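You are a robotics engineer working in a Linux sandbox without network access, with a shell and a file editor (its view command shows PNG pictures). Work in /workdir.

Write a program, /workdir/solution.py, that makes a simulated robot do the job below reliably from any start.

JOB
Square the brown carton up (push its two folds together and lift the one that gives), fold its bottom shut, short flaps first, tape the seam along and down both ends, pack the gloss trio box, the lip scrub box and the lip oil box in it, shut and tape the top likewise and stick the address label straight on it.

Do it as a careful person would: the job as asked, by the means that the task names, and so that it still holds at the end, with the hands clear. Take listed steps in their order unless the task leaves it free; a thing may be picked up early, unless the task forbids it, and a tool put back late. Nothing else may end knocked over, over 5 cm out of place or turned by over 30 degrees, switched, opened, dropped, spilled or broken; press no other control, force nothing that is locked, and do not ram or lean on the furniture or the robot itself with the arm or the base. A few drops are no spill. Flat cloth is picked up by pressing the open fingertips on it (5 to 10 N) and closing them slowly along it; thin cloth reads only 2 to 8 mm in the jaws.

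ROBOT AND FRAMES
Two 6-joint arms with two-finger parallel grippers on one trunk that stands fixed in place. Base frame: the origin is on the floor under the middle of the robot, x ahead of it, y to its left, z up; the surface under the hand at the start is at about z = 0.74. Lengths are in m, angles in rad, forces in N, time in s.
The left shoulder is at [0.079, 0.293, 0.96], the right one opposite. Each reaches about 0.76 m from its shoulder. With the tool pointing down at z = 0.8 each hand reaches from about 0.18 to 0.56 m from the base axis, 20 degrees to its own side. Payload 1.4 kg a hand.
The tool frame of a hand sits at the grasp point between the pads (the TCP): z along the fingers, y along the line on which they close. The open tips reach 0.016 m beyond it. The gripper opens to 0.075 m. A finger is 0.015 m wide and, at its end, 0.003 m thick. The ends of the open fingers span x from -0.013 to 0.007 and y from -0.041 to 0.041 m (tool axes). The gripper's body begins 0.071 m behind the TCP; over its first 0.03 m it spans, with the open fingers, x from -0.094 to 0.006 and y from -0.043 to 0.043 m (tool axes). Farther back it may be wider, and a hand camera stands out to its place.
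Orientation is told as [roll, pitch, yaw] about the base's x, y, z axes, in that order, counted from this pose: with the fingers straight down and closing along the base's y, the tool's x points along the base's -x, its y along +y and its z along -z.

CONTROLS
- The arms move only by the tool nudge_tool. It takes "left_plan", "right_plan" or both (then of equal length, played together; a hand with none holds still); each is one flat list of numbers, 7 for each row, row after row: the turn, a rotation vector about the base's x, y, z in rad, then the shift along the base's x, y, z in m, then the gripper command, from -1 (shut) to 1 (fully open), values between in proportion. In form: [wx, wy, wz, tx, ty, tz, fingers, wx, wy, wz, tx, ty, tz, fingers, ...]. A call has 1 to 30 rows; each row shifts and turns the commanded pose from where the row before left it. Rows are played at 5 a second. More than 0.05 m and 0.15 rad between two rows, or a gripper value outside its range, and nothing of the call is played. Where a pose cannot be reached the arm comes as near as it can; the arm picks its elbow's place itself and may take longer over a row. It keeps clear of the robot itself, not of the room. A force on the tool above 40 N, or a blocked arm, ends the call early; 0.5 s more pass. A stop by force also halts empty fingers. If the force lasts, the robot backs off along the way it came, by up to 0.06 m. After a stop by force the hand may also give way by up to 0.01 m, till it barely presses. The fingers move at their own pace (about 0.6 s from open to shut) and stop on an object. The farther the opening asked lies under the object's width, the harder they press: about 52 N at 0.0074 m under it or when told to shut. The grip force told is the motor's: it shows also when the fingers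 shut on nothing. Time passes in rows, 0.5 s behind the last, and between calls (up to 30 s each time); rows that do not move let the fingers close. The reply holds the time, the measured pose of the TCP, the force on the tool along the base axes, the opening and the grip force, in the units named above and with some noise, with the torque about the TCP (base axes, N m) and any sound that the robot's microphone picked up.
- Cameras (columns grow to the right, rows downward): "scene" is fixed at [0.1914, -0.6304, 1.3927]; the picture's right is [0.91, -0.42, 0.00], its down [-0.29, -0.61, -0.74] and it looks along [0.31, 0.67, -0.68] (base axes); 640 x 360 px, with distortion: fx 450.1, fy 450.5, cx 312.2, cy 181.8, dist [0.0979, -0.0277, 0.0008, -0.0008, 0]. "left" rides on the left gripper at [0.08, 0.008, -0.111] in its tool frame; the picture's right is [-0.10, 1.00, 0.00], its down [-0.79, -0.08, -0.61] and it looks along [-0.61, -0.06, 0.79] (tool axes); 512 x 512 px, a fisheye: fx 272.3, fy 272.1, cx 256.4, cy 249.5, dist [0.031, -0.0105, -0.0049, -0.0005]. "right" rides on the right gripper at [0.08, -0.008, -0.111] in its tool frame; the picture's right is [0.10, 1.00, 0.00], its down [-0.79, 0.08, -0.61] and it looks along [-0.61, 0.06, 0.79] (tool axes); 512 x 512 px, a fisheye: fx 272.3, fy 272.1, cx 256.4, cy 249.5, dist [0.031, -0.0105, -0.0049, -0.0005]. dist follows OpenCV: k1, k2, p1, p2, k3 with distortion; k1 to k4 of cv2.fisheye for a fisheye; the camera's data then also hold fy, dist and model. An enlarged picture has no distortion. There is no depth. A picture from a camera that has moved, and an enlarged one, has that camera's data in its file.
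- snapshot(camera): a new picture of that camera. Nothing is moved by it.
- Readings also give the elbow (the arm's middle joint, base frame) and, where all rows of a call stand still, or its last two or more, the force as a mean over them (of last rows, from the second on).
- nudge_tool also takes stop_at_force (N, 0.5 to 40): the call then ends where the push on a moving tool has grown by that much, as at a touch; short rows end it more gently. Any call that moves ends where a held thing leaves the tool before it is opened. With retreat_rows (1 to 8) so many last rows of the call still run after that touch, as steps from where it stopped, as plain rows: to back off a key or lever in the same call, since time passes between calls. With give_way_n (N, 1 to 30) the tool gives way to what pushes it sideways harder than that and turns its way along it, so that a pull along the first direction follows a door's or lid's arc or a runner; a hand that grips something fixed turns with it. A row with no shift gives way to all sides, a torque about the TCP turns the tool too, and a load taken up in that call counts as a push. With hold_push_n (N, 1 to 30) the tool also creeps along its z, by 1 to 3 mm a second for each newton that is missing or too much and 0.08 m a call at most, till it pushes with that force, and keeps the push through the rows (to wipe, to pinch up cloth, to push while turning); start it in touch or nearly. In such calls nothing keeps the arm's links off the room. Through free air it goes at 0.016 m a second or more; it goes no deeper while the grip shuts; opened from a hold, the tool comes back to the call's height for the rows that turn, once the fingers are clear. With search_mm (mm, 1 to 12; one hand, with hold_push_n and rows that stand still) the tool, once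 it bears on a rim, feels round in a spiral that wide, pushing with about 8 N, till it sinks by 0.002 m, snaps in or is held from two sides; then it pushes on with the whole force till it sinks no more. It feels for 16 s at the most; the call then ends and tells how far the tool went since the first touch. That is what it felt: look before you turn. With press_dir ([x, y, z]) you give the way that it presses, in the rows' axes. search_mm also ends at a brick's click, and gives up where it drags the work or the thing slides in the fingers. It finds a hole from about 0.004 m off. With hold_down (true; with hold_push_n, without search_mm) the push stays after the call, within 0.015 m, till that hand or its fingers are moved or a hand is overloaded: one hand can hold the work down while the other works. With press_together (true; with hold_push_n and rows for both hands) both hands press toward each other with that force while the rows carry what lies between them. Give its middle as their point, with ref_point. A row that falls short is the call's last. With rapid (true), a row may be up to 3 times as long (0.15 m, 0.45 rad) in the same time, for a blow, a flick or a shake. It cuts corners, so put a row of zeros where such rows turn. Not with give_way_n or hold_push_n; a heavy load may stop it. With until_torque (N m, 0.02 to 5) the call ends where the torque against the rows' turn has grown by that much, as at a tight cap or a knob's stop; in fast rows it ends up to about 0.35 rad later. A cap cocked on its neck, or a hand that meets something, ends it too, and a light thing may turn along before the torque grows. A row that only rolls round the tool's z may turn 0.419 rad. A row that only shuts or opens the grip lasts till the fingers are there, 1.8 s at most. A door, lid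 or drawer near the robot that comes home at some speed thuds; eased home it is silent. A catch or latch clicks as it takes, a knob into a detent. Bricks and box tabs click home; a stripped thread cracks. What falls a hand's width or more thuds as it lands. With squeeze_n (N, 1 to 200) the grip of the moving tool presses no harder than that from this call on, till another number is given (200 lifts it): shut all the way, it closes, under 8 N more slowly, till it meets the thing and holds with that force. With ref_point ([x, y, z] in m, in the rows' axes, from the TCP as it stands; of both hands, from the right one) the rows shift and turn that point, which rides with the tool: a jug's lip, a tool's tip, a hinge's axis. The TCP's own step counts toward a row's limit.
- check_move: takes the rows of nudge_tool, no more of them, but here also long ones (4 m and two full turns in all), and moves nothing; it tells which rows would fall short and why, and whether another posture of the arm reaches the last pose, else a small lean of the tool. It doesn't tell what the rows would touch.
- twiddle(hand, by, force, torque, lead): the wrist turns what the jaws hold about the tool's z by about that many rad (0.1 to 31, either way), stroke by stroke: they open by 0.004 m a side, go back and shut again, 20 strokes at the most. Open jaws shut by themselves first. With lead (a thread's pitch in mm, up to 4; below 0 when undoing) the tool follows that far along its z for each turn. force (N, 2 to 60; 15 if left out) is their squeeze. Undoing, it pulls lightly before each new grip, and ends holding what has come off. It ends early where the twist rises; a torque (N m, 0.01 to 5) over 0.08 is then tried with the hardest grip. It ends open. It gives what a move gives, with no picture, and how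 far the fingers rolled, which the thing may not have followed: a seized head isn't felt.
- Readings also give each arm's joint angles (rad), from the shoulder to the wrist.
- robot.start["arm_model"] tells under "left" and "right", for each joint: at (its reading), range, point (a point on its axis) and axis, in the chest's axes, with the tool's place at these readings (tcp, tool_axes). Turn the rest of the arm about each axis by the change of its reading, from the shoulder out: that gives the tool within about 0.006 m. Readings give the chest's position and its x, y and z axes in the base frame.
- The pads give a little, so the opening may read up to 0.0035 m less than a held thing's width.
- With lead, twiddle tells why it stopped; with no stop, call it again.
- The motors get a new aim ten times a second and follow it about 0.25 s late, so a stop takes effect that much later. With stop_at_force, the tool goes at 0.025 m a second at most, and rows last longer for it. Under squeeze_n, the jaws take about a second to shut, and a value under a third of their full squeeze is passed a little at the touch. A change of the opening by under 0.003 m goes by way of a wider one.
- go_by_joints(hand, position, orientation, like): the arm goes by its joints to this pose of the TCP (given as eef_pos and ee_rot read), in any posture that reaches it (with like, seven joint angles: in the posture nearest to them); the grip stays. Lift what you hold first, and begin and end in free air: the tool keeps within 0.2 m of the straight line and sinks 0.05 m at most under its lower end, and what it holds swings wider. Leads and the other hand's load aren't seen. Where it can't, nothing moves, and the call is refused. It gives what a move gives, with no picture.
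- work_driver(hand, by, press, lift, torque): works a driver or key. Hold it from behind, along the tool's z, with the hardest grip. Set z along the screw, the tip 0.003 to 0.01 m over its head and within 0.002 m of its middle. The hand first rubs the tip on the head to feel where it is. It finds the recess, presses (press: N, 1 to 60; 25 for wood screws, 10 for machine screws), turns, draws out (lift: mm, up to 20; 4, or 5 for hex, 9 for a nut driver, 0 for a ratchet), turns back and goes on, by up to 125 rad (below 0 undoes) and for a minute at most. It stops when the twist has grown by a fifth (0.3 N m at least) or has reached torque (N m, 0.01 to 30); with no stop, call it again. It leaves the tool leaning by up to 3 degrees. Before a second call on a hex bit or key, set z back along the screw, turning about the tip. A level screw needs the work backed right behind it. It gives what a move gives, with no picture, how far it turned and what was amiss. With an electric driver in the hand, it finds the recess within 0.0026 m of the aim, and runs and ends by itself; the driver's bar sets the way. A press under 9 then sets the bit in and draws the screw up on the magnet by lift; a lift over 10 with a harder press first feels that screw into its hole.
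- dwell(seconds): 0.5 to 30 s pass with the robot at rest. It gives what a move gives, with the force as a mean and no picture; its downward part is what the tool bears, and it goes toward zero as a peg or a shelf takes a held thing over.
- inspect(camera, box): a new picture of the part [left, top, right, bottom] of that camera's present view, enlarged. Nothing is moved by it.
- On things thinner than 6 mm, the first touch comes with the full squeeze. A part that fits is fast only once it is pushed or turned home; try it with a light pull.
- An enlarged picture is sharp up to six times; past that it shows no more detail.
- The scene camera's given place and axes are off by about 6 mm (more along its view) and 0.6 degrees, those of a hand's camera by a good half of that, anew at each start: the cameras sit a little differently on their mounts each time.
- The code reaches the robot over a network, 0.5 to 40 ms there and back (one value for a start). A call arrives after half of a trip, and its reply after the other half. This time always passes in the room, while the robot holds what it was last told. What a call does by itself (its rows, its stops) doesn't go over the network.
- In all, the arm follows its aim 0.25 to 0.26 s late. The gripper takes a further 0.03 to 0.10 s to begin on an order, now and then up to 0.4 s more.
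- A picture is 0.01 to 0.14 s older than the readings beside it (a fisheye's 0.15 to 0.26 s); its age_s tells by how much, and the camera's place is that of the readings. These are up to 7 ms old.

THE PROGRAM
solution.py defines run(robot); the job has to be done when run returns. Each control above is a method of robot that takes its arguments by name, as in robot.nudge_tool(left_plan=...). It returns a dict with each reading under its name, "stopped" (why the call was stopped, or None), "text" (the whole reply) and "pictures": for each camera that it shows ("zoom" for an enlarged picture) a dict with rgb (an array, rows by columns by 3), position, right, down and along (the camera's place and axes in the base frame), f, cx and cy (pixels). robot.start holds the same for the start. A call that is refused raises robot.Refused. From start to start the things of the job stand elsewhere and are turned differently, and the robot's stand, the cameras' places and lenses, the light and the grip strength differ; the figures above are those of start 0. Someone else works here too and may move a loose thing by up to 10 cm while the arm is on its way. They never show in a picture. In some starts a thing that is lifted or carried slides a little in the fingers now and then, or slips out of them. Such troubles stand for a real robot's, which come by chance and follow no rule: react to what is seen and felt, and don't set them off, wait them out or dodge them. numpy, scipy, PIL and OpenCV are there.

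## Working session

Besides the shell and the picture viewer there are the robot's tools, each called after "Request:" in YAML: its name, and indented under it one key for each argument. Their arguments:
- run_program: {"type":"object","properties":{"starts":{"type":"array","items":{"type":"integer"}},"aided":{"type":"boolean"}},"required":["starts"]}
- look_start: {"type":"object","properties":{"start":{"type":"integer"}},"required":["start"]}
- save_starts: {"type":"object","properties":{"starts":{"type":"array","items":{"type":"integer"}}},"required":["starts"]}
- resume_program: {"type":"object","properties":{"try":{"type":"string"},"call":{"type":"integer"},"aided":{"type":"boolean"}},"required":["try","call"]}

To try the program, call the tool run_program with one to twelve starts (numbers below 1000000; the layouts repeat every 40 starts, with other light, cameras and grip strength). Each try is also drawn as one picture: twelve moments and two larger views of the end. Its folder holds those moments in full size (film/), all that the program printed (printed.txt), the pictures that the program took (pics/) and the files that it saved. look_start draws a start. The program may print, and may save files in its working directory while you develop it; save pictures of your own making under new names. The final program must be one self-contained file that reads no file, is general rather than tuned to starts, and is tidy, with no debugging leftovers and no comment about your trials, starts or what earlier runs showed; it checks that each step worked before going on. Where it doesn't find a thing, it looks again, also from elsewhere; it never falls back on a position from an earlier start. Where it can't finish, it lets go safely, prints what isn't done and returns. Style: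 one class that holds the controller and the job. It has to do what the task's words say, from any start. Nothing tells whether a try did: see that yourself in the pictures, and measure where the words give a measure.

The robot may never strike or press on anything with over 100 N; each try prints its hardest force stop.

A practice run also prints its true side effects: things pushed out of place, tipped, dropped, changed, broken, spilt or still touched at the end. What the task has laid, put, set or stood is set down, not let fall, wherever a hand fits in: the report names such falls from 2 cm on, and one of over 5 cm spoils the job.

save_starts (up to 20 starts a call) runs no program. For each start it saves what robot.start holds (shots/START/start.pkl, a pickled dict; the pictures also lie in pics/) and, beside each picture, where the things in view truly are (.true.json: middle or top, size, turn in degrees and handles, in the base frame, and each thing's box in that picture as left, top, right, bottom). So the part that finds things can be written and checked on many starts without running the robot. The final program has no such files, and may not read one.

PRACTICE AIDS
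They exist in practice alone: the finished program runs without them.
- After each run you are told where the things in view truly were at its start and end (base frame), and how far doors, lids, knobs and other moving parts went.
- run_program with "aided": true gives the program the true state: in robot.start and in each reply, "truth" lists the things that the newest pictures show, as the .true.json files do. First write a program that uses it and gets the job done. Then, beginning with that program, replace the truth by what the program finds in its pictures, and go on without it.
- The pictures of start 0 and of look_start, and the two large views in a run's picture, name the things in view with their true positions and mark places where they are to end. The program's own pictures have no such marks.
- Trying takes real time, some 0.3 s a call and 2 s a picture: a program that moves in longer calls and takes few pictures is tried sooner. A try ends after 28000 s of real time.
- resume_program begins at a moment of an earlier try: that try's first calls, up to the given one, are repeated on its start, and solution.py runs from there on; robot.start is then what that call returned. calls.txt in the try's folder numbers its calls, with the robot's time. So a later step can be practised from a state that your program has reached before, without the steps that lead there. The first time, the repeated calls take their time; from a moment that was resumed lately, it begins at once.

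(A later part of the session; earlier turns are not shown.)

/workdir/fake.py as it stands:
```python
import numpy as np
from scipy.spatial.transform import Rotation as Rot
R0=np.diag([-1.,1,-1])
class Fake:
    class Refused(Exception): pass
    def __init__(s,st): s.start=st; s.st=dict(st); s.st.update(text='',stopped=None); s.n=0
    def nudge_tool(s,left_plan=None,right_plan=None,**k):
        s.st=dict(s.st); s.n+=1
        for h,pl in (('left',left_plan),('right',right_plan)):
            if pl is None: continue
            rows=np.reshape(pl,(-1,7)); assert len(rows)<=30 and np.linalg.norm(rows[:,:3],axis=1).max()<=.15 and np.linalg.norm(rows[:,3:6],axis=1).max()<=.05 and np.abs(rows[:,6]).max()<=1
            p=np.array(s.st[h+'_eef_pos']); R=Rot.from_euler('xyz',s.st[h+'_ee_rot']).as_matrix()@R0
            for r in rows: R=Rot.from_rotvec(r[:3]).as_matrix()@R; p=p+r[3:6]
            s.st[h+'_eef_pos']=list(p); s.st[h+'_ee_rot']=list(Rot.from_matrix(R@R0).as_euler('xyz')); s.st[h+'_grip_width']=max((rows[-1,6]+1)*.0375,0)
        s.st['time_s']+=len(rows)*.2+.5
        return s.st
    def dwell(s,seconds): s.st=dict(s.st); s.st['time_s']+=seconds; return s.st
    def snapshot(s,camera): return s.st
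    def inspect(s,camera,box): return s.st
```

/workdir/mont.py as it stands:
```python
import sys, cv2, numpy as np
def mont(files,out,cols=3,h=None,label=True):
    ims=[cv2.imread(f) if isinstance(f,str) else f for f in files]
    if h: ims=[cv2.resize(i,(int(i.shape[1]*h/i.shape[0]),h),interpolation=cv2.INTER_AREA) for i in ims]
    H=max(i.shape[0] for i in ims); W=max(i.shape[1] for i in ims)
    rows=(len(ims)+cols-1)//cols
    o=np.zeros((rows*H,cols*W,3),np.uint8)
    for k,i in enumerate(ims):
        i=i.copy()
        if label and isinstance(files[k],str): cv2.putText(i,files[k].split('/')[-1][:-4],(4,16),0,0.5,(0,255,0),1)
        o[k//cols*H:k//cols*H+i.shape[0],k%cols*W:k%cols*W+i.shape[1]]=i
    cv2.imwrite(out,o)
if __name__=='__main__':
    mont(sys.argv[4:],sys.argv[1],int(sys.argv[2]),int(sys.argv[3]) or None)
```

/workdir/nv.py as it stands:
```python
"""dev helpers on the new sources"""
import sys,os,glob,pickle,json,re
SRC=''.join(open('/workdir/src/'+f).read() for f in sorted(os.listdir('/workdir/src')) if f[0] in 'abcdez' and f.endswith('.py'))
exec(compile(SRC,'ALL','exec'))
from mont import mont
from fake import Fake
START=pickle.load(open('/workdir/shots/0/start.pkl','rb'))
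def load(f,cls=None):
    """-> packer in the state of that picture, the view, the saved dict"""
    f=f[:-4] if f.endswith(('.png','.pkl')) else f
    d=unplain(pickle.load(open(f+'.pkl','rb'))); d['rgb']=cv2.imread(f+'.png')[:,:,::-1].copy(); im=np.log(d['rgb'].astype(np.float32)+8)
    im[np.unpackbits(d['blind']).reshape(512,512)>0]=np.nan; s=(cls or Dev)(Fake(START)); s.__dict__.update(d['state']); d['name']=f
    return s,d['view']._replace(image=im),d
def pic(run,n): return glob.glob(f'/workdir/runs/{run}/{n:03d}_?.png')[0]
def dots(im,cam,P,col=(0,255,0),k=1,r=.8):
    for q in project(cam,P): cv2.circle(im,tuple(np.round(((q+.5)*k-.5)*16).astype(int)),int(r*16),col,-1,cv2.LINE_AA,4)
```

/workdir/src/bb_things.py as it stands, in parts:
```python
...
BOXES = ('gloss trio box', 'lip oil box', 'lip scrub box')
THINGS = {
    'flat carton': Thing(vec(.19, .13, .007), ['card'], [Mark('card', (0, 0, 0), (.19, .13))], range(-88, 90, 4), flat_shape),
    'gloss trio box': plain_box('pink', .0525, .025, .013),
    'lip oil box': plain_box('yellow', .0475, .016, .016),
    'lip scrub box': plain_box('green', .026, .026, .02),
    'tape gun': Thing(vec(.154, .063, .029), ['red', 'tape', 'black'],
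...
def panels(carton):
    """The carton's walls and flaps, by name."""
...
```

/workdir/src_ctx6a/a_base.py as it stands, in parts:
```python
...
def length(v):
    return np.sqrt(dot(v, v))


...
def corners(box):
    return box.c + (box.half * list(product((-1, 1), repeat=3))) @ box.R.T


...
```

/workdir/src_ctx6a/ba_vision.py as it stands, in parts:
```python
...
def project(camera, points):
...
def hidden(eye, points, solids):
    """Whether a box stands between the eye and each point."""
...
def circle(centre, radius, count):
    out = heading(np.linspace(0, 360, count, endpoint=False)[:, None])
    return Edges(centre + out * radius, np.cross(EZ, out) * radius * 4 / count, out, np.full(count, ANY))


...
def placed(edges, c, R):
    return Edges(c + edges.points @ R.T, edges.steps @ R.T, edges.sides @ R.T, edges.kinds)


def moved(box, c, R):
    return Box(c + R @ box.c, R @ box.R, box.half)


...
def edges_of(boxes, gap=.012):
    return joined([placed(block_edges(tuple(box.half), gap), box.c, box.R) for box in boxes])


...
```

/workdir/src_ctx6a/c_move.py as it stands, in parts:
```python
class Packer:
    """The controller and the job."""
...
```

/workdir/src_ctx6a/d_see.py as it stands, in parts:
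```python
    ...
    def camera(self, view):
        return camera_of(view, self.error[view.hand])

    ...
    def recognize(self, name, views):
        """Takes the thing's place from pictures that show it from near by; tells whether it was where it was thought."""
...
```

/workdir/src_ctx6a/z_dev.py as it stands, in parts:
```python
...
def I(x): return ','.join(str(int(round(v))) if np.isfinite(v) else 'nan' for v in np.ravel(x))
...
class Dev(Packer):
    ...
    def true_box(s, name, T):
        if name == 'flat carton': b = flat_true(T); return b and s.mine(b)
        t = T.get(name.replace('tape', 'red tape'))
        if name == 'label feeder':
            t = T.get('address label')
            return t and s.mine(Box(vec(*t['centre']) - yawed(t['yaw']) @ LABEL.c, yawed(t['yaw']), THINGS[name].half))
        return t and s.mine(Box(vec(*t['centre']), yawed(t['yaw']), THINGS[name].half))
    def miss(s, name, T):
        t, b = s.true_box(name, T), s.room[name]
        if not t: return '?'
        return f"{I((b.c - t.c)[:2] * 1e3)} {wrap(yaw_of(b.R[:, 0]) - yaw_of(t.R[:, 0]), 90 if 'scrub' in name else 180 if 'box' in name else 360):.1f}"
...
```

Request:
run_program:
  starts: [0,1,4,7,10,20]
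  aided: true

```text
start 0: the program ran to its end; ended at 326 s after 139 calls; force stops 0; side effects: none; picture: runs/046_start0/film.png
truly, at the start (base frame, m): brown carton middle [0.449, -0.05, 0.742], turned -96.0 degrees; gloss trio box middle [0.356, 0.224, 0.753], turned 102.0 degrees; brown carton inside top [0.404, -0.046, 0.823], turned -96.0 degrees; lip scrub box middle [0.492, 0.42, 0.76], turned 102.0 degrees; lip oil box middle [0.598, 0.069, 0.756], turned -23.0 degrees; address label middle [0.602, 0.258, 0.815], turned -55.0 degrees; brown carton left bottom flap middle [0.365, -0.012, 0.748], turned to 0.0 degrees (shut 90.0, open 0.0); brown carton front bottom flap middle [0.358, -0.042, 0.742], turned to 0.0 degrees (shut 90.0, open 0.0); brown carton back bottom flap middle [0.342, -0.201, 0.751], turned to 0.0 degrees (shut 90.0, open 0.0); brown carton left wall middle [0.452, -0.02, 0.748], turned to 2.0 degrees (shut 90.0, open 0.0); brown carton right bottom flap middle [0.343, -0.231, 0.745], turned to -0.0 degrees (shut 90.0, open 0.0); brown carton back wall middle [0.433, -0.21, 0.751], turned to 178.0 degrees (shut 90.0, open 0.0); brown carton right wall middle [0.43, -0.24, 0.745], turned to 2.0 degrees (shut 90.0, open 0.0); brown carton left top flap middle [0.539, -0.029, 0.748], turned to 0.0 degrees (shut 90.0, open 0.0); label feeder middle [0.623, 0.273, 0.777], turned -55.0 degrees; brown carton front top flap middle [0.54, -0.059, 0.742], turned to 0.0 degrees (shut 90.0, open 0.0)
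truly, at the end (base frame, m): brown carton middle [0.292, -0.022, 0.871], turned -90.0 degrees; gloss trio box middle [0.346, 0.273, 0.753], turned 174.0 degrees; brown carton inside top [0.374, -0.022, 0.916], turned -90.0 degrees; lip scrub box middle [0.492, 0.42, 0.76], turned 102.0 degrees; lip oil box middle [0.35, 0.371, 0.756], turned 14.0 degrees; address label middle [0.602, 0.258, 0.815], turned -55.0 degrees; brown carton left bottom flap middle [0.374, 0.091, 0.959], turned to -0.0 degrees (shut 90.0, open 0.0); brown carton left wall middle [0.374, 0.091, 0.871], turned to 91.0 degrees (shut 90.0, open 0.0); brown carton right bottom flap middle [0.373, -0.132, 0.959], turned to 0.0 degrees (shut 90.0, open 0.0); red tape gun middle [0.439, -0.434, 0.769], turned 4.0 degrees; brown carton left top flap middle [0.374, 0.09, 0.784], turned to 1.2 degrees (shut 90.0, open 0.0); brown carton front bottom flap middle [0.292, -0.022, 0.963], turned to 0.4 degrees (shut 90.0, open 0.0); brown carton right wall middle [0.373, -0.132, 0.871], turned to 91.0 degrees (shut 90.0, open 0.0); brown carton back bottom flap middle [0.456, -0.019, 0.963], turned to -0.0 degrees (shut 90.0, open 0.0); brown carton back wall middle [0.456, -0.019, 0.871], turned to 89.0 degrees (shut 90.0, open 0.0); brown carton right top flap middle [0.373, -0.132, 0.784], turned to -0.0 degrees (shut 90.0, open 0.0)
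truly, parts that move: brown carton left bottom flap turns from 90 (shut) to 0 (open) degrees: 0 at the start, 0 to 0 on the way, -0 at the end; brown carton front bottom flap turns from 90 (shut) to 0 (open) degrees: 0 at the start, 0 to 0.4 on the way, 0.4 at the end; brown carton back bottom flap turns from 90 (shut) to 0 (open) degrees: 0 at the start, 0 to 0 on the way, -0 at the end; brown carton left wall turns from 90 (shut) to 0 (open) degrees: 2 at the start, 2 to 135 on the way, 91 at the end; brown carton right bottom flap turns from 90 (shut) to 0 (open) degrees: -0 at the start, -0 to -0 on the way, 0 at the end; brown carton back wall turns from 90 (shut) to 0 (open) degrees: 178 at the start, 45 to 178 on the way, 89 at the end; brown carton right wall turns from 90 (shut) to 0 (open) degrees: 2 at the start, 2 to 135 on the way, 91 at the end; brown carton left top flap turns from 90 (shut) to 0 (open) degrees: 0 at the start, 0 to 1.2 on the way, 1.2 at the end

start 1: the program ran to its end; ended at 378 s after 153 calls; force stops 0; side effects: none; picture: runs/046_start1/film.png
truly, at the start (base frame, m): brown carton middle [0.484, -0.186, 0.742], turned -53.0 degrees; gloss trio box middle [0.476, 0.091, 0.753], turned -19.0 degrees; brown carton inside top [0.448, -0.213, 0.823], turned -53.0 degrees; lip scrub box middle [0.491, 0.247, 0.76], turned -56.0 degrees; lip oil box middle [0.536, 0.359, 0.756], turned -99.0 degrees; address label middle [0.639, 0.096, 0.815], turned -99.0 degrees; brown carton left bottom flap middle [0.396, -0.216, 0.748], turned to 0.0 degrees (shut 90.0, open 0.0); brown carton left wall middle [0.465, -0.162, 0.748], turned to 2.0 degrees (shut 90.0, open 0.0); brown carton front bottom flap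 middle [0.411, -0.242, 0.742], turned to 0.0 degrees (shut 90.0, open 0.0); brown carton left top flap middle [0.535, -0.109, 0.748], turned to 0.0 degrees (shut 90.0, open 0.0); brown carton front top flap middle [0.556, -0.131, 0.742], turned to 0.0 degrees (shut 90.0, open 0.0); brown carton back bottom flap middle [0.508, -0.369, 0.751], turned to 0.0 degrees (shut 90.0, open 0.0); brown carton back wall middle [0.581, -0.313, 0.751], turned to 178.0 degrees (shut 90.0, open 0.0); label feeder middle [0.664, 0.092, 0.777], turned -99.0 degrees; brown carton back top flap middle [0.653, -0.258, 0.751], turned to 0.0 degrees (shut 90.0, open 0.0)
truly, at the end (base frame, m): brown carton middle [0.288, -0.019, 0.871], turned -91.0 degrees; gloss trio box middle [0.351, 0.265, 0.753], turned -8.0 degrees; brown carton inside top [0.369, -0.02, 0.916], turned -91.0 degrees; lip scrub box middle [0.491, 0.247, 0.76], turned -56.0 degrees; lip oil box middle [0.536, 0.359, 0.756], turned -99.0 degrees; address label middle [0.639, 0.096, 0.815], turned -99.0 degrees; brown carton left bottom flap middle [0.371, 0.095, 0.959], turned to 0.0 degrees (shut 90.0, open 0.0); brown carton left wall middle [0.371, 0.095, 0.871], turned to 92.3 degrees (shut 90.0, open 0.0); brown carton right bottom flap middle [0.368, -0.129, 0.959], turned to 0.0 degrees (shut 90.0, open 0.0); brown carton left top flap middle [0.371, 0.095, 0.784], turned to -0.0 degrees (shut 90.0, open 0.0); brown carton front bottom flap middle [0.288, -0.019, 0.963], turned to 0.3 degrees (shut 90.0, open 0.0); brown carton right wall middle [0.368, -0.129, 0.871], turned to 92.3 degrees (shut 90.0, open 0.0); brown carton back bottom flap middle [0.451, -0.014, 0.963], turned to 0.0 degrees (shut 90.0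, open 0.0); brown carton back wall middle [0.451, -0.014, 0.871], turned to 87.7 degrees (shut 90.0, open 0.0); brown carton right top flap middle [0.368, -0.129, 0.784], turned to 0.0 degrees (shut 90.0, open 0.0); red tape gun middle [0.509, -0.567, 0.769], turned -5.0 degrees
truly, parts that move: brown carton left bottom flap turns from 90 (shut) to 0 (open) degrees: 0 at the start, 0 to 0 on the way, 0 at the end; brown carton left wall turns from 90 (shut) to 0 (open) degrees: 2 at the start, 2 to 135 on the way, 92.3 at the end; brown carton front bottom flap turns from 90 (shut) to 0 (open) degrees: 0 at the start, 0 to 0.3 on the way, 0.3 at the end; brown carton left top flap turns from 90 (shut) to 0 (open) degrees: 0 at the start, 0 to 0 on the way, -0 at the end; brown carton front top flap turns from 90 (shut) to 0 (open) degrees: 0 at the start, 0 to 0.7 on the way, 0.7 at the end; brown carton back bottom flap turns from 90 (shut) to 0 (open) degrees: 0 at the start, 0 to 0 on the way, 0 at the end; brown carton back wall turns from 90 (shut) to 0 (open) degrees: 178 at the start, 45 to 178 on the way, 87.7 at the end; brown carton back top flap turns from 90 (shut) to 0 (open) degrees: 0 at the start, 0 to 0 on the way, -0 at the end

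start 4: the program ran to its end; ended at 409 s after 172 calls; force stops 0; side effects: none; picture: runs/046_start4/film.png
truly, at the start (base frame, m): brown carton middle [0.47, -0.093, 0.742], turned -60.0 degrees; gloss trio box middle [0.403, 0.26, 0.753], turned 95.0 degrees; brown carton inside top [0.432, -0.115, 0.823], turned -60.0 degrees; lip scrub box middle [0.525, 0.157, 0.76], turned 168.0 degrees; lip oil box middle [0.62, 0.084, 0.756], turned -116.0 degrees; address label middle [0.681, 0.262, 0.815], turned -69.0 degrees; brown carton left bottom flap middle [0.38, -0.111, 0.748], turned to 0.0 degrees (shut 90.0, open 0.0); brown carton front bottom flap middle [0.391, -0.138, 0.742], turned to 0.0 degrees (shut 90.0, open 0.0); brown carton left wall middle [0.455, -0.067, 0.748], turned to 2.0 degrees (shut 90.0, open 0.0); brown carton back bottom flap middle [0.472, -0.277, 0.751], turned to 0.0 degrees (shut 90.0, open 0.0); brown carton left top flap middle [0.531, -0.023, 0.748], turned to 0.0 degrees (shut 90.0, open 0.0); brown carton front top flap middle [0.549, -0.047, 0.742], turned to 0.0 degrees (shut 90.0, open 0.0); brown carton right bottom flap middle [0.49, -0.301, 0.745], turned to -0.0 degrees (shut 90.0, open 0.0); brown carton back wall middle [0.551, -0.231, 0.751], turned to 178.0 degrees (shut 90.0, open 0.0); brown carton right wall middle [0.566, -0.257, 0.745], turned to 2.0 degrees (shut 90.0, open 0.0); brown carton back top flap middle [0.63, -0.185, 0.751], turned to 0.0 degrees (shut 90.0, open 0.0)
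truly, at the end (base frame, m): brown carton middle [0.381, -0.044, 0.871], turned -90.0 degrees; gloss trio box middle [0.403, 0.26, 0.753], turned 95.0 degrees; brown carton inside top [0.463, -0.044, 0.916], turned -90.0 degrees; lip scrub box middle [0.39, 0.394, 0.76], turned 16.0 degrees; lip oil box middle [0.468, 0.342, 0.756], turned 5.0 degrees; address label middle [0.681, 0.262, 0.815], turned -69.0 degrees; brown carton left bottom flap middle [0.463, 0.069, 0.959], turned to -0.0 degrees (shut 90.0, open 0.0); brown carton left wall middle [0.463, 0.069, 0.871], turned to 90.7 degrees (shut 90.0, open 0.0); brown carton right bottom flap middle [0.463, -0.155, 0.959], turned to 0.0 degrees (shut 90.0, open 0.0); brown carton front bottom flap middle [0.381, -0.044, 0.963], turned to 0.3 degrees (shut 90.0, open 0.0); brown carton right wall middle [0.464, -0.155, 0.871], turned to 90.7 degrees (shut 90.0, open 0.0); brown carton left top flap middle [0.463, 0.069, 0.784], turned to -0.0 degrees (shut 90.0, open 0.0); brown carton right top flap middle [0.463, -0.155, 0.784], turned to -0.0 degrees (shut 90.0, open 0.0); brown carton back bottom flap middle [0.545, -0.041, 0.963], turned to -0.0 degrees (shut 90.0, open 0.0); brown carton front top flap middle [0.381, -0.044, 0.78], turned to 0.1 degrees (shut 90.0, open 0.0); red tape gun middle [0.581, -0.501, 0.769], turned 0.0 degrees
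truly, parts that move: brown carton left bottom flap turns from 90 (shut) to 0 (open) degrees: 0 at the start, 0 to 0 on the way, -0 at the end; brown carton front bottom flap turns from 90 (shut) to 0 (open) degrees: 0 at the start, 0 to 0.3 on the way, 0.3 at the end; brown carton left wall turns from 90 (shut) to 0 (open) degrees: 2 at the start, 2 to 135 on the way, 90.7 at the end; brown carton back bottom flap turns from 90 (shut) to 0 (open) degrees: 0 at the start, 0 to 0 on the way, -0 at the end; brown carton left top flap turns from 90 (shut) to 0 (open) degrees: 0 at the start, 0 to 0 on the way, -0 at the end; brown carton front top flap turns from 90 (shut) to 0 (open) degrees: 0 at the start, 0 to 0.1 on the way, 0.1 at the end; brown carton right bottom flap turns from 90 (shut) to 0 (open) degrees: -0 at the start, -0 to -0 on the way, 0 at the end; brown carton back wall turns from 90 (shut) to 0 (open) degrees: 178 at the start, 45 to 178 on the way, 89.3 at the end

start 7: the program ran to its end; ended at 372 s after 156 calls; force stops 0; side effects: none; picture: runs/046_start7/film.png
truly, at the start (base frame, m): brown carton middle [0.437, -0.112, 0.742], turned -62.0 degrees; gloss trio box middle [0.34, 0.234, 0.753], turned -166.0 degrees; brown carton inside top [0.398, -0.133, 0.823], turned -62.0 degrees; lip scrub box middle [0.363, 0.123, 0.76], turned 21.0 degrees; lip oil box middle [0.479, 0.126, 0.756], turned 138.0 degrees; address label middle [0.59, 0.166, 0.815], turned -86.0 degrees; brown carton left bottom flap middle [0.346, -0.126, 0.748], turned to 0.0 degrees (shut 90.0, open 0.0); brown carton front bottom flap middle [0.357, -0.155, 0.742], turned to 0.0 degrees (shut 90.0, open 0.0); brown carton left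 wall middle [0.423, -0.085, 0.748], turned to 2.0 degrees (shut 90.0, open 0.0); brown carton left top flap middle [0.5, -0.044, 0.748], turned to 0.0 degrees (shut 90.0, open 0.0); brown carton back bottom flap middle [0.432, -0.296, 0.751], turned to 0.0 degrees (shut 90.0, open 0.0); brown carton front top flap middle [0.518, -0.068, 0.742], turned to 0.0 degrees (shut 90.0, open 0.0); brown carton back wall middle [0.513, -0.253, 0.751], turned to 178.0 degrees (shut 90.0, open 0.0); brown carton right bottom flap middle [0.45, -0.32, 0.745], turned to -0.0 degrees (shut 90.0, open 0.0); label feeder middle [0.616, 0.168, 0.777], turned -86.0 degrees; brown carton back top flap middle [0.593, -0.21, 0.751], turned to 0.0 degrees (shut 90.0, open 0.0)
truly, at the end (base frame, m): brown carton middle [0.291, -0.022, 0.871], turned -88.0 degrees; gloss trio box middle [0.34, 0.234, 0.753], turned -166.0 degrees; brown carton inside top [0.373, -0.02, 0.916], turned -88.0 degrees; lip scrub box middle [0.325, 0.336, 0.76], turned 95.0 degrees; lip oil box middle [0.412, 0.334, 0.756], turned -174.0 degrees; address label middle [0.59, 0.166, 0.815], turned -86.0 degrees; brown carton left bottom flap middle [0.37, 0.091, 0.959], turned to -0.0 degrees (shut 90.0, open 0.0); brown carton left wall middle [0.37, 0.091, 0.871], turned to 89.3 degrees (shut 90.0, open 0.0); brown carton right bottom flap middle [0.376, -0.133, 0.959], turned to 0.0 degrees (shut 90.0, open 0.0); brown carton front bottom flap middle [0.291, -0.022, 0.963], turned to 0.1 degrees (shut 90.0, open 0.0); brown carton left top flap middle [0.37, 0.091, 0.784], turned to -0.0 degrees (shut 90.0, open 0.0); brown carton right wall middle [0.376, -0.133, 0.871], turned to 89.3 degrees (shut 90.0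, open 0.0); brown carton back bottom flap middle [0.455, -0.019, 0.963], turned to 0.0 degrees (shut 90.0, open 0.0); red tape gun middle [0.479, -0.538, 0.769], turned 9.0 degrees; brown carton back wall middle [0.455, -0.019, 0.871], turned to 90.7 degrees (shut 90.0, open 0.0); brown carton right top flap middle [0.376, -0.133, 0.784], turned to 0.0 degrees (shut 90.0, open 0.0)
truly, parts that move: brown carton left bottom flap turns from 90 (shut) to 0 (open) degrees: 0 at the start, 0 to 0 on the way, -0 at the end; brown carton front bottom flap turns from 90 (shut) to 0 (open) degrees: 0 at the start, 0 to 0.1 on the way, 0.1 at the end; brown carton left wall turns from 90 (shut) to 0 (open) degrees: 2 at the start, 2 to 135 on the way, 89.3 at the end; brown carton left top flap turns from 90 (shut) to 0 (open) degrees: 0 at the start, 0 to 0 on the way, -0 at the end; brown carton back bottom flap turns from 90 (shut) to 0 (open) degrees: 0 at the start, 0 to 0 on the way, 0 at the end; brown carton front top flap turns from 90 (shut) to 0 (open) degrees: 0 at the start, 0 to 0.7 on the way, 0.7 at the end; brown carton back wall turns from 90 (shut) to 0 (open) degrees: 178 at the start, 45 to 178 on the way, 90.7 at the end; brown carton right bottom flap turns from 90 (shut) to 0 (open) degrees: -0 at the start, -0 to -0 on the way, 0 at the end

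start 10: the program ran to its end; ended at 287 s after 120 calls; force stops 1, the hardest at 40 N; side effects: none; picture: runs/046_start10/film.png
truly, at the start (base frame, m): brown carton middle [0.389, -0.069, 0.742], turned -89.0 degrees; gloss trio box middle [0.301, 0.168, 0.753], turned -110.0 degrees; brown carton inside top [0.345, -0.07, 0.823], turned -89.0 degrees; lip scrub box middle [0.567, 0.395, 0.76], turned 128.0 degrees; lip oil box middle [0.407, 0.194, 0.756], turned -104.0 degrees; address label middle [0.583, 0.23, 0.815], turned -104.0 degrees; brown carton left bottom flap middle [0.301, -0.04, 0.748], turned to 0.0 degrees (shut 90.0, open 0.0); brown carton front bottom flap middle [0.298, -0.071, 0.742], turned to 0.0 degrees (shut 90.0, open 0.0); brown carton left wall middle [0.389, -0.039, 0.748], turned to 2.0 degrees (shut 90.0, open 0.0); brown carton back bottom flap middle [0.301, -0.23, 0.751], turned to 0.0 degrees (shut 90.0, open 0.0); brown carton right bottom flap middle [0.306, -0.261, 0.745], turned to -0.0 degrees (shut 90.0, open 0.0); brown carton back wall middle [0.392, -0.229, 0.751], turned to 178.0 degrees (shut 90.0, open 0.0); brown carton left top flap middle [0.476, -0.037, 0.748], turned to 0.0 degrees (shut 90.0, open 0.0); brown carton right wall middle [0.393, -0.259, 0.745], turned to 2.0 degrees (shut 90.0, open 0.0); brown carton front top flap middle [0.481, -0.067, 0.742], turned to 0.0 degrees (shut 90.0, open 0.0); brown carton back top flap middle [0.484, -0.227, 0.751], turned to 0.0 degrees (shut 90.0, open 0.0)
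truly, at the end (base frame, m): brown carton middle [0.392, -0.064, 0.742], turned -90.0 degrees; gloss trio box middle [0.325, 0.279, 0.753], turned -6.0 degrees; brown carton inside top [0.347, -0.064, 0.823], turned -90.0 degrees; lip scrub box middle [0.567, 0.395, 0.76], turned 128.0 degrees; address label middle [0.583, 0.23, 0.815], turned -104.0 degrees; brown carton right bottom flap middle [0.304, -0.253, 0.745], turned to -0.0 degrees (shut 90.0, open 0.0); red tape gun middle [0.429, -0.495, 0.769], turned 3.0 degrees; brown carton back bottom flap middle [0.3, -0.223, 0.751], turned to 0.0 degrees (shut 90.0, open 0.0); brown carton right wall middle [0.391, -0.254, 0.745], turned to 2.0 degrees (shut 90.0, open 0.0); brown carton back wall middle [0.391, -0.224, 0.751], turned to 178.0 degrees (shut 90.0, open 0.0); brown carton right top flap middle [0.479, -0.254, 0.745], turned to 0.1 degrees (shut 90.0, open 0.0); brown carton back top flap middle [0.483, -0.224, 0.751], turned to 0.0 degrees (shut 90.0, open 0.0); label feeder middle [0.608, 0.224, 0.777], turned -104.0 degrees; brown carton left bottom flap middle [0.305, -0.033, 0.748], turned to 0.0 degrees (shut 90.0, open 0.0); brown carton left wall middle [0.392, -0.034, 0.748], turned to 2.0 degrees (shut 90.0, open 0.0); brown carton front bottom flap middle [0.301, -0.063, 0.742], turned to 0.0 degrees (shut 90.0, open 0.0)
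truly, parts that move: brown carton left bottom flap turns from 90 (shut) to 0 (open) degrees: 0 at the start, 0 to 0 on the way, 0 at the end; brown carton front bottom flap turns from 90 (shut) to 0 (open) degrees: 0 at the start, 0 to 0 on the way, 0 at the end; brown carton left wall turns from 90 (shut) to 0 (open) degrees: 2 at the start, 2 to 2 on the way, 2 at the end; brown carton back bottom flap turns from 90 (shut) to 0 (open) degrees: 0 at the start, 0 to 0 on the way, 0 at the end; brown carton right bottom flap turns from 90 (shut) to 0 (open) degrees: -0 at the start, -0 to -0 on the way, -0 at the end; brown carton back wall turns from 90 (shut) to 0 (open) degrees: 178 at the start, 178 to 178 on the way, 178 at the end; brown carton left top flap turns from 90 (shut) to 0 (open) degrees: 0 at the start, 0 to 0 on the way, 0 at the end; brown carton right wall turns from 90 (shut) to 0 (open) degrees: 2 at the start, 2 to 2 on the way, 2 at the end
Trying to square the carton up: a move was stopped (stopped in row 4 (left hand): the force on the tool passed its limit at 40 N (the readings are from after the stop); the commanded pose is now the measured one).
Not done: square the carton up; stand the carton bottom up

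start 20: the program ran to its end; ended at 381 s after 156 calls; force stops 0; side effects: none; picture: runs/046_start20/film.png
truly, at the start (base frame, m): brown carton middle [0.41, -0.14, 0.742], turned -65.0 degrees; gloss trio box middle [0.302, 0.124, 0.753], turned -69.0 degrees; brown carton inside top [0.37, -0.159, 0.823], turned -65.0 degrees; lip scrub box middle [0.426, 0.282, 0.76], turned 23.0 degrees; lip oil box middle [0.414, 0.069, 0.756], turned -133.0 degrees; address label middle [0.579, 0.173, 0.815], turned -73.0 degrees; brown carton left bottom flap middle [0.318, -0.15, 0.748], turned to 0.0 degrees (shut 90.0, open 0.0); brown carton left wall middle [0.397, -0.113, 0.748], turned to 2.0 degrees (shut 90.0, open 0.0); brown carton front bottom flap middle [0.327, -0.179, 0.742], turned to 0.0 degrees (shut 90.0, open 0.0); brown carton left top flap middle [0.477, -0.076, 0.748], turned to 0.0 degrees (shut 90.0, open 0.0); brown carton front top flap middle [0.493, -0.102, 0.742], turned to 0.0 degrees (shut 90.0, open 0.0); brown carton back bottom flap middle [0.395, -0.324, 0.751], turned to 0.0 degrees (shut 90.0, open 0.0); label feeder middle [0.604, 0.18, 0.777], turned -73.0 degrees; brown carton back wall middle [0.477, -0.285, 0.751], turned to 178.0 degrees (shut 90.0, open 0.0); brown carton right bottom flap middle [0.411, -0.349, 0.745], turned to -0.0 degrees (shut 90.0, open 0.0); brown carton right wall middle [0.49, -0.313, 0.745], turned to 2.0 degrees (shut 90.0, open 0.0)
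truly, at the end (base frame, m): brown carton middle [0.286, -0.022, 0.871], turned -94.0 degrees; gloss trio box middle [0.326, 0.224, 0.753], turned -16.0 degrees; brown carton inside top [0.368, -0.027, 0.916], turned -94.0 degrees; lip oil box middle [0.329, 0.333, 0.756], turned 7.0 degrees; address label middle [0.579, 0.173, 0.815], turned -73.0 degrees; brown carton left bottom flap middle [0.376, 0.092, 0.959], turned to -0.0 degrees (shut 90.0, open 0.0); brown carton left wall middle [0.376, 0.092, 0.871], turned to 95.8 degrees (shut 90.0, open 0.0); brown carton right bottom flap middle [0.36, -0.131, 0.959], turned to -0.0 degrees (shut 90.0, open 0.0); brown carton front bottom flap middle [0.286, -0.022, 0.963], turned to 0.0 degrees (shut 90.0, open 0.0); brown carton left top flap middle [0.376, 0.092, 0.784], turned to -0.0 degrees (shut 90.0, open 0.0); brown carton right wall middle [0.36, -0.131, 0.871], turned to 95.8 degrees (shut 90.0, open 0.0); red tape gun middle [0.424, -0.561, 0.769], turned 26.0 degrees; brown carton back bottom flap middle [0.45, -0.017, 0.963], turned to -0.0 degrees (shut 90.0, open 0.0); brown carton back wall middle [0.45, -0.017, 0.871], turned to 84.2 degrees (shut 90.0, open 0.0); brown carton right top flap middle [0.36, -0.131, 0.784], turned to -0.0 degrees (shut 90.0, open 0.0); brown carton front top flap middle [0.286, -0.022, 0.78], turned to 0.1 degrees (shut 90.0, open 0.0)
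truly, parts that move: brown carton left bottom flap turns from 90 (shut) to 0 (open) degrees: 0 at the start, 0 to 0 on the way, -0 at the end; brown carton left wall turns from 90 (shut) to 0 (open) degrees: 2 at the start, 2 to 135 on the way, 95.8 at the end; brown carton front bottom flap turns from 90 (shut) to 0 (open) degrees: 0 at the start, 0 to 0.1 on the way, 0 at the end; brown carton left top flap turns from 90 (shut) to 0 (open) degrees: 0 at the start, 0 to 0 on the way, -0 at the end; brown carton front top flap turns from 90 (shut) to 0 (open) degrees: 0 at the start, 0 to 0.1 on the way, 0.1 at the end; brown carton back bottom flap turns from 90 (shut) to 0 (open) degrees: 0 at the start, 0 to 0 on the way, -0 at the end; brown carton back wall turns from 90 (shut) to 0 (open) degrees: 178 at the start, 45 to 178 on the way, 84.2 at the end; brown carton right bottom flap turns from 90 (shut) to 0 (open) degrees: -0 at the start, -0 to -0 on the way, -0 at the end
```

```bash
cd /workdir; for n in 0 1 4; do echo "== $n"; cut -c1-210 runs/046_start$n/log.txt; done
```

```text
== 0
STEP 0 find the things call 0 t0 real 0
find flat carton 0.63 1,4 1.6 at 442,-126 -94
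cal 16 2,4,2,2,2,1,1,4,4,1,2,6,3,2,2,3 frame -6,-5,0 -0.4
cal 24 2,2,2,1,2,2,1,2,4,1,2,2,1,1,2,4,2,2,2,3,2,2,2 frame -7,-5,0 -0.2
find gloss trio box 0.71 -5,1 -2.8 at 345,221 -81
find lip oil box 0.55 -6,-2 -3.8 at 586,61 -27
find lip scrub box 0.7 -3,-2 -2.8 at 484,412 -81
find label feeder 0.23 -10,2 1.2 at 608,269 -54
find tape gun 0.64 -1,5 2.2 at 430,-434 6
  #25 recognize tape gun 0.67 0.60 moved 18 err 8,2 -1.1 at 439,-437 3 locate:1094
  #26 recognize label feeder 0.35 0.54 moved 19 err 5,0 -1.2 at 622,268 -56 locate:1094
STEP 1 make room call 58 t132 real 295
  #27 recognize gloss trio box 0.75 0.70 moved 9 err 2,2 -0.1 at 352,222 -78 locate:1094
  #28 recognize gloss trio box 0.58 0.47 moved 4 err 5,-1 -0.1 at 355,218 -78 pick:1148
  #29 recognize gloss trio box 0.68 0.67 moved 9 err 1,2 -0.1 at 342,270 -6 locate:1094
  #30 recognize lip scrub box 0.71 0.49 moved 9 err 3,4 -1.6 at 490,419 -80 locate:1094
  #31 recognize lip oil box 0.58 0.58 moved 9 err 1,-3 -1.0 at 593,61 -24 locate:1094
  #32 recognize lip oil box 0.63 0.51 moved 5 err 4,0 -0.3 at 596,64 -24 pick:1148
  #33 recognize lip oil box 0.67 0.49 moved 4 err 4,1 -1.2 at 349,367 13 locate:1094
STEP 2 square the carton up call 92 t202 real 410
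  #35 recognize flat carton 0.71 0.29 moved 5 err -4,1 -0.3 at 430,-134 -96 locate:1094
  #37 recognize flat carton 0.71 0.34 moved 8 err -1,0 -0.2 at 411,-93 -90 locate:1094
  #39 carton true 414,-39,823 u-1,-100,0 skew -7 flaps 0,1,0,0/0,0,0,0 | guess off -3,27,1 0,0,0 | fit 0.42 err 6,6,0 0,0,0 -0 0,2,1,1 square:1343
     (truth used)
STEP 3 stand the carton bottom up call 125 t285 real 529
  #41 carton true 367,-25,871 u-1,-100,0 skew -1 flaps 0,0,0,0/0,1,0,0 | guess off 13,5,-1 0,0,0 | fit 0.38 err 3,3,-1 0,0,0 3 -1,1,-2,1 stand_up:1394
END call 139 t326 real 584
== 1
STEP 0 find the things call 0 t0 real 0
find flat carton 0.61 7,6 -1.4 at 539,-244 -54
cal 16 1,2,3,1,3,1,2,2,5,2,4,2,4,3,4,2 frame -5,-4,0 -0.1
cal 24 2,3,2,2,2,2,1,1,2,2,1,3,1,2,2,4,3,4,2,3,3,4,2 frame -5,-2,0 -0.0
find gloss trio box 0.55 -10,2 1.0 at 461,91 -18
find lip oil box 0.61 -12,-6 0.0 at 519,351 -99
find lip scrub box 0.63 -14,-1 2.0 at 472,243 -54
NOT FOUND label feeder
find label feeder 0.15 0,0 0.0 at 660,90 -99
find tape gun 0.63 2,-3 -1.0 at 506,-572 -6
  #31 recognize tape gun 0.63 0.57 moved 8 err 3,2 0.1 at 507,-567 -5 locate:1094
  #32 recognize label feeder 0.26 0.48 moved 8 err -1,-6 -1.2 at 658,84 -100 locate:1094
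STEP 1 make room call 74 t180 real 423
  #33 recognize lip scrub box 0.71 0.37 moved 13 err -3,-3 -0.9 at 483,242 -57 locate:1094
  #34 recognize gloss trio box 0.63 0.56 moved 11 err -2,-5 -0.4 at 469,84 -19 locate:1094
  #35 recognize gloss trio box 0.71 0.58 moved 4 err 2,-4 0.2 at 473,85 -19 pick:1148
  #36 recognize gloss trio box 0.72 0.51 moved 7 err -2,-5 -0.8 at 344,258 -9 locate:1094
  #37 recognize lip oil box 0.52 0.31 moved 14 err -1,-2 -2.3 at 530,355 -101 locate:1094
STEP 2 square the carton up call 94 t219 real 489
  #39 recognize flat carton 0.71 0.30 moved 5 err -2,-2 -0.5 at 524,-254 -53 locate:1094
  #41 recognize flat carton 0.73 0.35 moved 37 err -4,0 -0.1 at 423,-158 -86 locate:1094
  #43 recognize flat carton 0.69 0.32 moved 12 err -3,-1 -0.3 at 417,-142 -91 locate:1094
  #45 carton true 426,-63,824 u-3,-100,0 skew 2 flaps 0,0,0,0/0,0,0,0 | guess off -7,1,0 0,0,0 | fit 0.34 err 0,4,0 0,0,-1 -1 2,5,-1,2 square:1343
STEP 3 stand the carton bottom up call 140 t332 real 665
  #47 carton true 364,-19,871 u-1,-100,0 skew -2 flaps 0,0,0,0/0,0,0,1 | guess off 16,-1,-1 0,0,1 | fit 0.21 err 18,5,-1 0,0,-4 0 3,1,1,-1 stand_up:1394
     (truth used)
END call 153 t378 real 730
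== 4
STEP 0 find the things call 0 t0 real 0
find flat carton 0.46 13,-6 -2.2 at 523,-167 -62
cal 16 2,1,2,6,1,3,5,1,3,1,2,2,2,3,2 frame -2,-5,0 -0.1
cal 24 3,1,3,2,2,2,1,1,3,1,2,5,1,3,3,1,2,2,2,2,2,2,2,1 frame -4,-2,0 0.1
find gloss trio box 0.7 -8,1 -5.1 at 390,258 -90
find lip oil box 0.52 -9,-8 -1.1 at 606,75 -117
find lip scrub box 0.53 -7,0 11.9 at 513,155 -90
NOT FOUND label feeder
find label feeder 0.2 0,0 0.0 at 700,270 -69
find tape gun 0.62 -1,2 -0.1 at 577,-501 0
  #31 recognize tape gun 0.74 0.60 moved 4 err 1,0 -0.8 at 578,-503 -1 locate:1094
  #32 recognize label feeder 0.31 0.53 moved 6 err 5,0 -0.4 at 705,269 -69 locate:1094
STEP 1 make room call 73 t179 real 422
  #33 recognize gloss trio box 0.63 0.58 moved 9 err -4,1 -0.0 at 394,259 -85 locate:1094
  #34 recognize lip scrub box 0.64 0.38 moved 13 err 0,-1 -0.1 at 520,154 -102 locate:1094
  #35 recognize lip scrub box 0.68 0.33 moved 5 err 0,3 1.0 at 520,158 -101 pick:1148
  #36 recognize lip scrub box 0.62 0.31 moved 9 err -1,3 0.5 at 383,394 107 locate:1094
  #37 recognize lip oil box 0.63 0.55 moved 13 err 2,-3 -0.2 at 618,80 -116 locate:1094
  #38 recognize lip oil box 0.42 0.39 moved 4 err -3,-1 -1.5 at 558,146 -113 locate:1094
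  #39 recognize lip oil box 0.45 0.49 moved 9 err -2,4 0.3 at 485,191 -111 locate:1094
  #40 recognize lip oil box 0.29 0.30 moved 11 err -9,-5 0.5 at 478,182 -110 pick:1148
  #41 recognize lip oil box 0.56 0.50 moved 17 err 1,-4 -0.8 at 464,336 4 locate:1094
STEP 2 square the carton up call 123 t279 real 578
  #43 recognize flat carton 0.76 0.33 moved 3 err 1,2 -0.0 at 508,-162 -60 locate:1094
  #45 recognize flat carton 0.59 0.36 moved 11 err 0,1 0.0 at 455,-145 -91 locate:1094
  #47 carton true 456,-95,823 u-5,-100,0 skew -8 flaps 0,0,0,0/0,0,0,0 | guess off 1,30,1 0,0,2 | fit 0.40 err 2,3,0 0,0,0 1 2,3,0,-1 square:1343
STEP 3 stand the carton bottom up call 158 t361 real 709
  #49 carton true 459,-45,871 u1,-100,0 skew -1 flaps 0,0,0,0/0,0,0,0 | guess off 11,5,-1 0,0,0 | fit 0.43 err 3,1,-1 0,0,0 1 1,-1,-3,0 stand_up:1394
END call 172 t409 real 781
```

```bash
cd /workdir; for n in 7 20; do echo "== $n"; cut -c1-190 runs/046_start$n/log.txt | grep -v "^STEP\|^find"; done; echo == 10; tail -12 runs/046_start10/log.txt | cut -c1-700; tail -9 runs/046_start10/moves.txt | cut -c1-250
```

```text
== 7
cal 16 3,6,2,2,2,4,2,2,1,3,1,3,5,5,7,1 frame 0,0,0 0.3
cal 24 2,3,2,2,1,1,1,2,6,1,2,2,4,2,1,1,3,1,3,3,3,2,1 frame 0,1,0 0.3
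NOT FOUND label feeder
  #31 recognize tape gun 0.66 0.59 moved 4 err 0,0 -0.3 at 481,-537 9 locate:1094
  #32 recognize label feeder 0.26 0.56 moved 6 err 4,-1 -0.8 at 618,169 -87 locate:1094
  #33 recognize gloss trio box 0.72 0.56 moved 8 err -3,5 -0.1 at 335,239 -166 locate:1094
  #34 recognize lip scrub box 0.71 0.39 moved 14 err 0,1 -0.4 at 361,125 -69 locate:1094
  #35 recognize lip scrub box 0.69 0.31 moved 12 err -3,-10 0.3 at 359,113 -68 pick:1148
  #36 recognize lip scrub box 0.76 0.31 moved 21 err -2,2 -0.1 at 320,339 5 locate:1094
  #37 recognize lip oil box 0.62 0.44 moved 7 err 1,-2 -1.0 at 478,125 -43 locate:1094
  #38 recognize lip oil box 0.62 0.53 moved 4 err 4,-2 -0.1 at 482,125 -42 pick:1148
  #39 recognize lip oil box 0.57 0.35 moved 26 err -14,1 -1.4 at 395,336 5 locate:1094
  #41 recognize flat carton 0.73 0.36 moved 1 err 0,0 0.1 at 475,-181 -61 locate:1094
  #43 recognize flat carton 0.72 0.32 moved 21 err -1,-1 0.8 at 415,-168 -87 locate:1094
  #45 carton true 406,-105,823 u-6,-100,0 skew -4 flaps 0,0,0,0/0,0,0,0 | guess off 6,17,0 0,0,6 | fit 0.46 err 1,2,0 0,0,0 1 0,2,0,0 square:1343
  #47 carton true 372,-20,871 u3,-100,0 skew 1 flaps 0,0,0,0/0,0,0,1 | guess off 8,0,-1 0,0,-2 | fit 0.36 err 8,4,-1 0,0,-1 -1 0,1,-1,0 stand_up:1394
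     (truth used)
END call 156 t372 real 713
== 20
cal 16 4,2,1,1,3,2,5,2,6,3,1,2,2,2,3,4 frame -2,-7,0 -0.2
cal 24 1,2,2,2,2,1,2,1,2,1,3,2,5,1,5,3,1,2,3,1,2,4 frame -2,-6,0 -0.1
NOT FOUND label feeder
  #31 recognize tape gun 0.61 0.58 moved 7 err 3,-2 -0.6 at 424,-569 25 locate:1094
  #32 recognize label feeder 0.25 0.50 moved 9 err 8,4 0.4 at 610,178 -73 locate:1094
  #33 recognize gloss trio box 0.76 0.65 moved 6 err -3,3 -0.2 at 298,122 -69 locate:1094
  #34 recognize gloss trio box 0.61 0.39 moved 7 err 1,-2 -0.6 at 301,116 -70 pick:1148
  #35 recognize gloss trio box 0.71 0.56 moved 9 err -3,6 -1.1 at 322,224 -17 locate:1094
  #36 recognize lip scrub box 0.71 0.46 moved 14 err 1,5 0.8 at 426,281 -66 locate:1094
  #37 recognize lip oil box 0.51 0.49 moved 9 err 1,3 -0.2 at 413,66 -133 locate:1094
  #38 recognize lip oil box 0.33 0.50 moved 4 err -3,3 -0.1 at 409,66 -133 pick:1148
  #39 recognize lip oil box 0.55 0.43 moved 6 err -3,5 -0.9 at 324,332 6 locate:1094
  #41 recognize flat carton 0.78 0.34 moved 5 err 3,3 0.3 at 444,-216 -65 locate:1094
  #43 recognize flat carton 0.74 0.28 moved 14 err -3,-1 0.7 at 402,-161 -90 locate:1094
  #45 carton true 409,-94,823 u-6,-100,0 skew -4 flaps 0,0,0,0/0,0,0,0 | guess off -8,13,0 0,0,4 | fit 0.42 err 2,5,0 0,0,0 0 0,4,0,2 square:1343
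  #47 carton true 366,-25,871 u-7,-100,0 skew -6 flaps 0,0,0,0/0,0,1,0 | guess off 14,5,-1 0,0,4 | fit 0.38 err 2,3,-1 0,0,1 3 1,1,0,0 stand_up:1394
END call 156 t381 real 736
== 10
right_eef_pos: [0.3811, -0.3489, 0.7629]
right_ee_rot: [-0.04, -0.424, 1.59]
right_force: [-1.6, 0.1, -0.4]
right_moment: [-0.09, -0.02, -0.01]
right_grip_width: 0.0001
right_grasp_force: 37.9
right_joint angles: [-0.241, 0.532, 0.0, 2.08, 0.602, 1.15, -1.838]
right_elbow: [0.2122, -0.3364, 1.1865]
lef
{'left': ['-26,46,100,23,112,-28', '-27,46,99,23,112,-29'], 'right': ['-15,31,119,36,71,-106', '-13,31,120,34,71,-104']} {'left': '-26,46,100,22,114,-30', 'right': '-14,31,120,36,68,-106'}
TROUBLE a move was stopped (stopped in row 4 (left hand): the force on the tool passed its limit at 40 N (the readings are from after the stop); the commanded pose is now the measured one) ['square:1333', 'move:762', 'play:1893', 'play:737']
END call 120 t287 real 524
STEP 2 square the carton up call 108 t251 real 480
109 t256 locate:1094<lay_flat:1287 l:340,31,1065 lag0,3,2 F4,-3,4 w74 q-47,7,82,65,95,78 bw=178
112 t265 locate:1094<lay_flat:1287 r:239,-138,1000 lag-4,7,-7 F0,-3,-2 w75 q77,-9,121,70,127,-57 bw=178
114 t270 square:1322<logged:1908 l:377,56,797 lag2,2,-3 F0,-1,2 w0 q-25,38,101,28,112,-29 bw=178
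115 t274 square:1323<logged:1908 r:386,-379,802 lag-5,3,-10 F-4,3,2 w0 q-18,26,113,48,68,-111 bw=178
116 t276 square:1326<logged:1908 l:373,56,751 lag6,-2,4 F1,2,7 w0 q-25,45,101,23,112,-29 r:378,-372,754 lag3,0,-2 F0,-1,4 w0 q-16,31,120,35,70,-107 bw=178
117 t277 square:1333<logged:1908 l:373,56,751 lag7,-2,0 F-1,4,8 w0 q-25,45,101,23,112,-29 r:385,-375,761 lag-4,3,-4 F0,1,-3 w0 q-16,31,118,37,70,-108 bw=178
119 t282 rest:908<withdraw:1751 l:314,280,1002 lag5,-2,8 F2,-1,-1 w75 q-5,-5,104,67,89,0 bw=178
120 t287 rest:908<withdraw:1751 r:296,-403,1010 lag-1,-7,0 F1,0,-4 w74 q-23,-10,106,68,91,0 bw=178
```

```bash
cd /workdir; cat > sh.py <<'EOF'
"""helpers to draw fits"""
from nv import *
def crop(im,cam,P,size=300,pad=30,k=None):
    q=project(cam,P); c=(q.min(0)+q.max(0))/2; r=max((q.max(0)-q.min(0)).max()/2+pad,30); k=size/(2*r)
    M=np.array([[k,0,-(c[0]-r)*k],[0,k,-(c[1]-r)*k]]); out=cv2.warpAffine(im,M,(size,size),flags=cv2.INTER_CUBIC)
    def draw(P,col,cam=cam,rad=1.):
        for p in project(cam,P): cv2.circle(out,tuple(np.round((M[:,:2]@p+M[:,2])*16).astype(int)),int(rad*16),col,-1,cv2.LINE_AA,4)
    return out,draw
def seen_edges(name,box,cam):
    e,sol=THINGS[name].shape((cam.p-box.c)@box.R); e=placed(e,box.c,box.R)
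    return e.points[~hidden(cam.p,e.points,[moved(x,box.c,box.R) for x in sol])]
def carton_edges(c,cam):
    B=list(panels(c).values()); e=edges_of(B,.008); return e.points[~hidden(cam.p,e.points,B)]
def text(im,t): cv2.putText(im,t,(3,13),0,.42,(255,255,255),3); cv2.putText(im,t,(3,13),0,.42,(0,0,0),1)
EOF
cat > t30.py <<'EOF'
from sh import *
ims=[]
for run,n,name in [('046_start7',35,BOXES[2]),('046_start7',39,BOXES[1]),('046_start4',40,BOXES[1]),('046_start20',38,BOXES[1]),('046_start7',32,'label feeder'),('046_start20',32,'label feeder'),('046_start0',25,'tape gun'),('046_start1',32,'label feeder')]:
    s,v,d=load(pic(run,n)); t=s.true_box(name,d['truth']); Packer.recognize(s,name,[v]); b=s.room[name]; cam=s.camera(v)
    im,draw=crop(d['rgb'][:,:,::-1].copy(),cam,corners(b),330,25); draw(seen_edges(name,t,cam),(255,0,0)); draw(seen_edges(name,b,cam),(0,255,0)); text(im,f'{run[4:]} {n} {s.miss(name,d["truth"])} d{length(cam.p-b.c):.2f} {I((cam.p-b.c)*100)}'); ims.append(im)
mont(ims,'v/m.png',4)
EOF
OMP_NUM_THREADS=1 python3 t30.py
```

```text
(no output)
```

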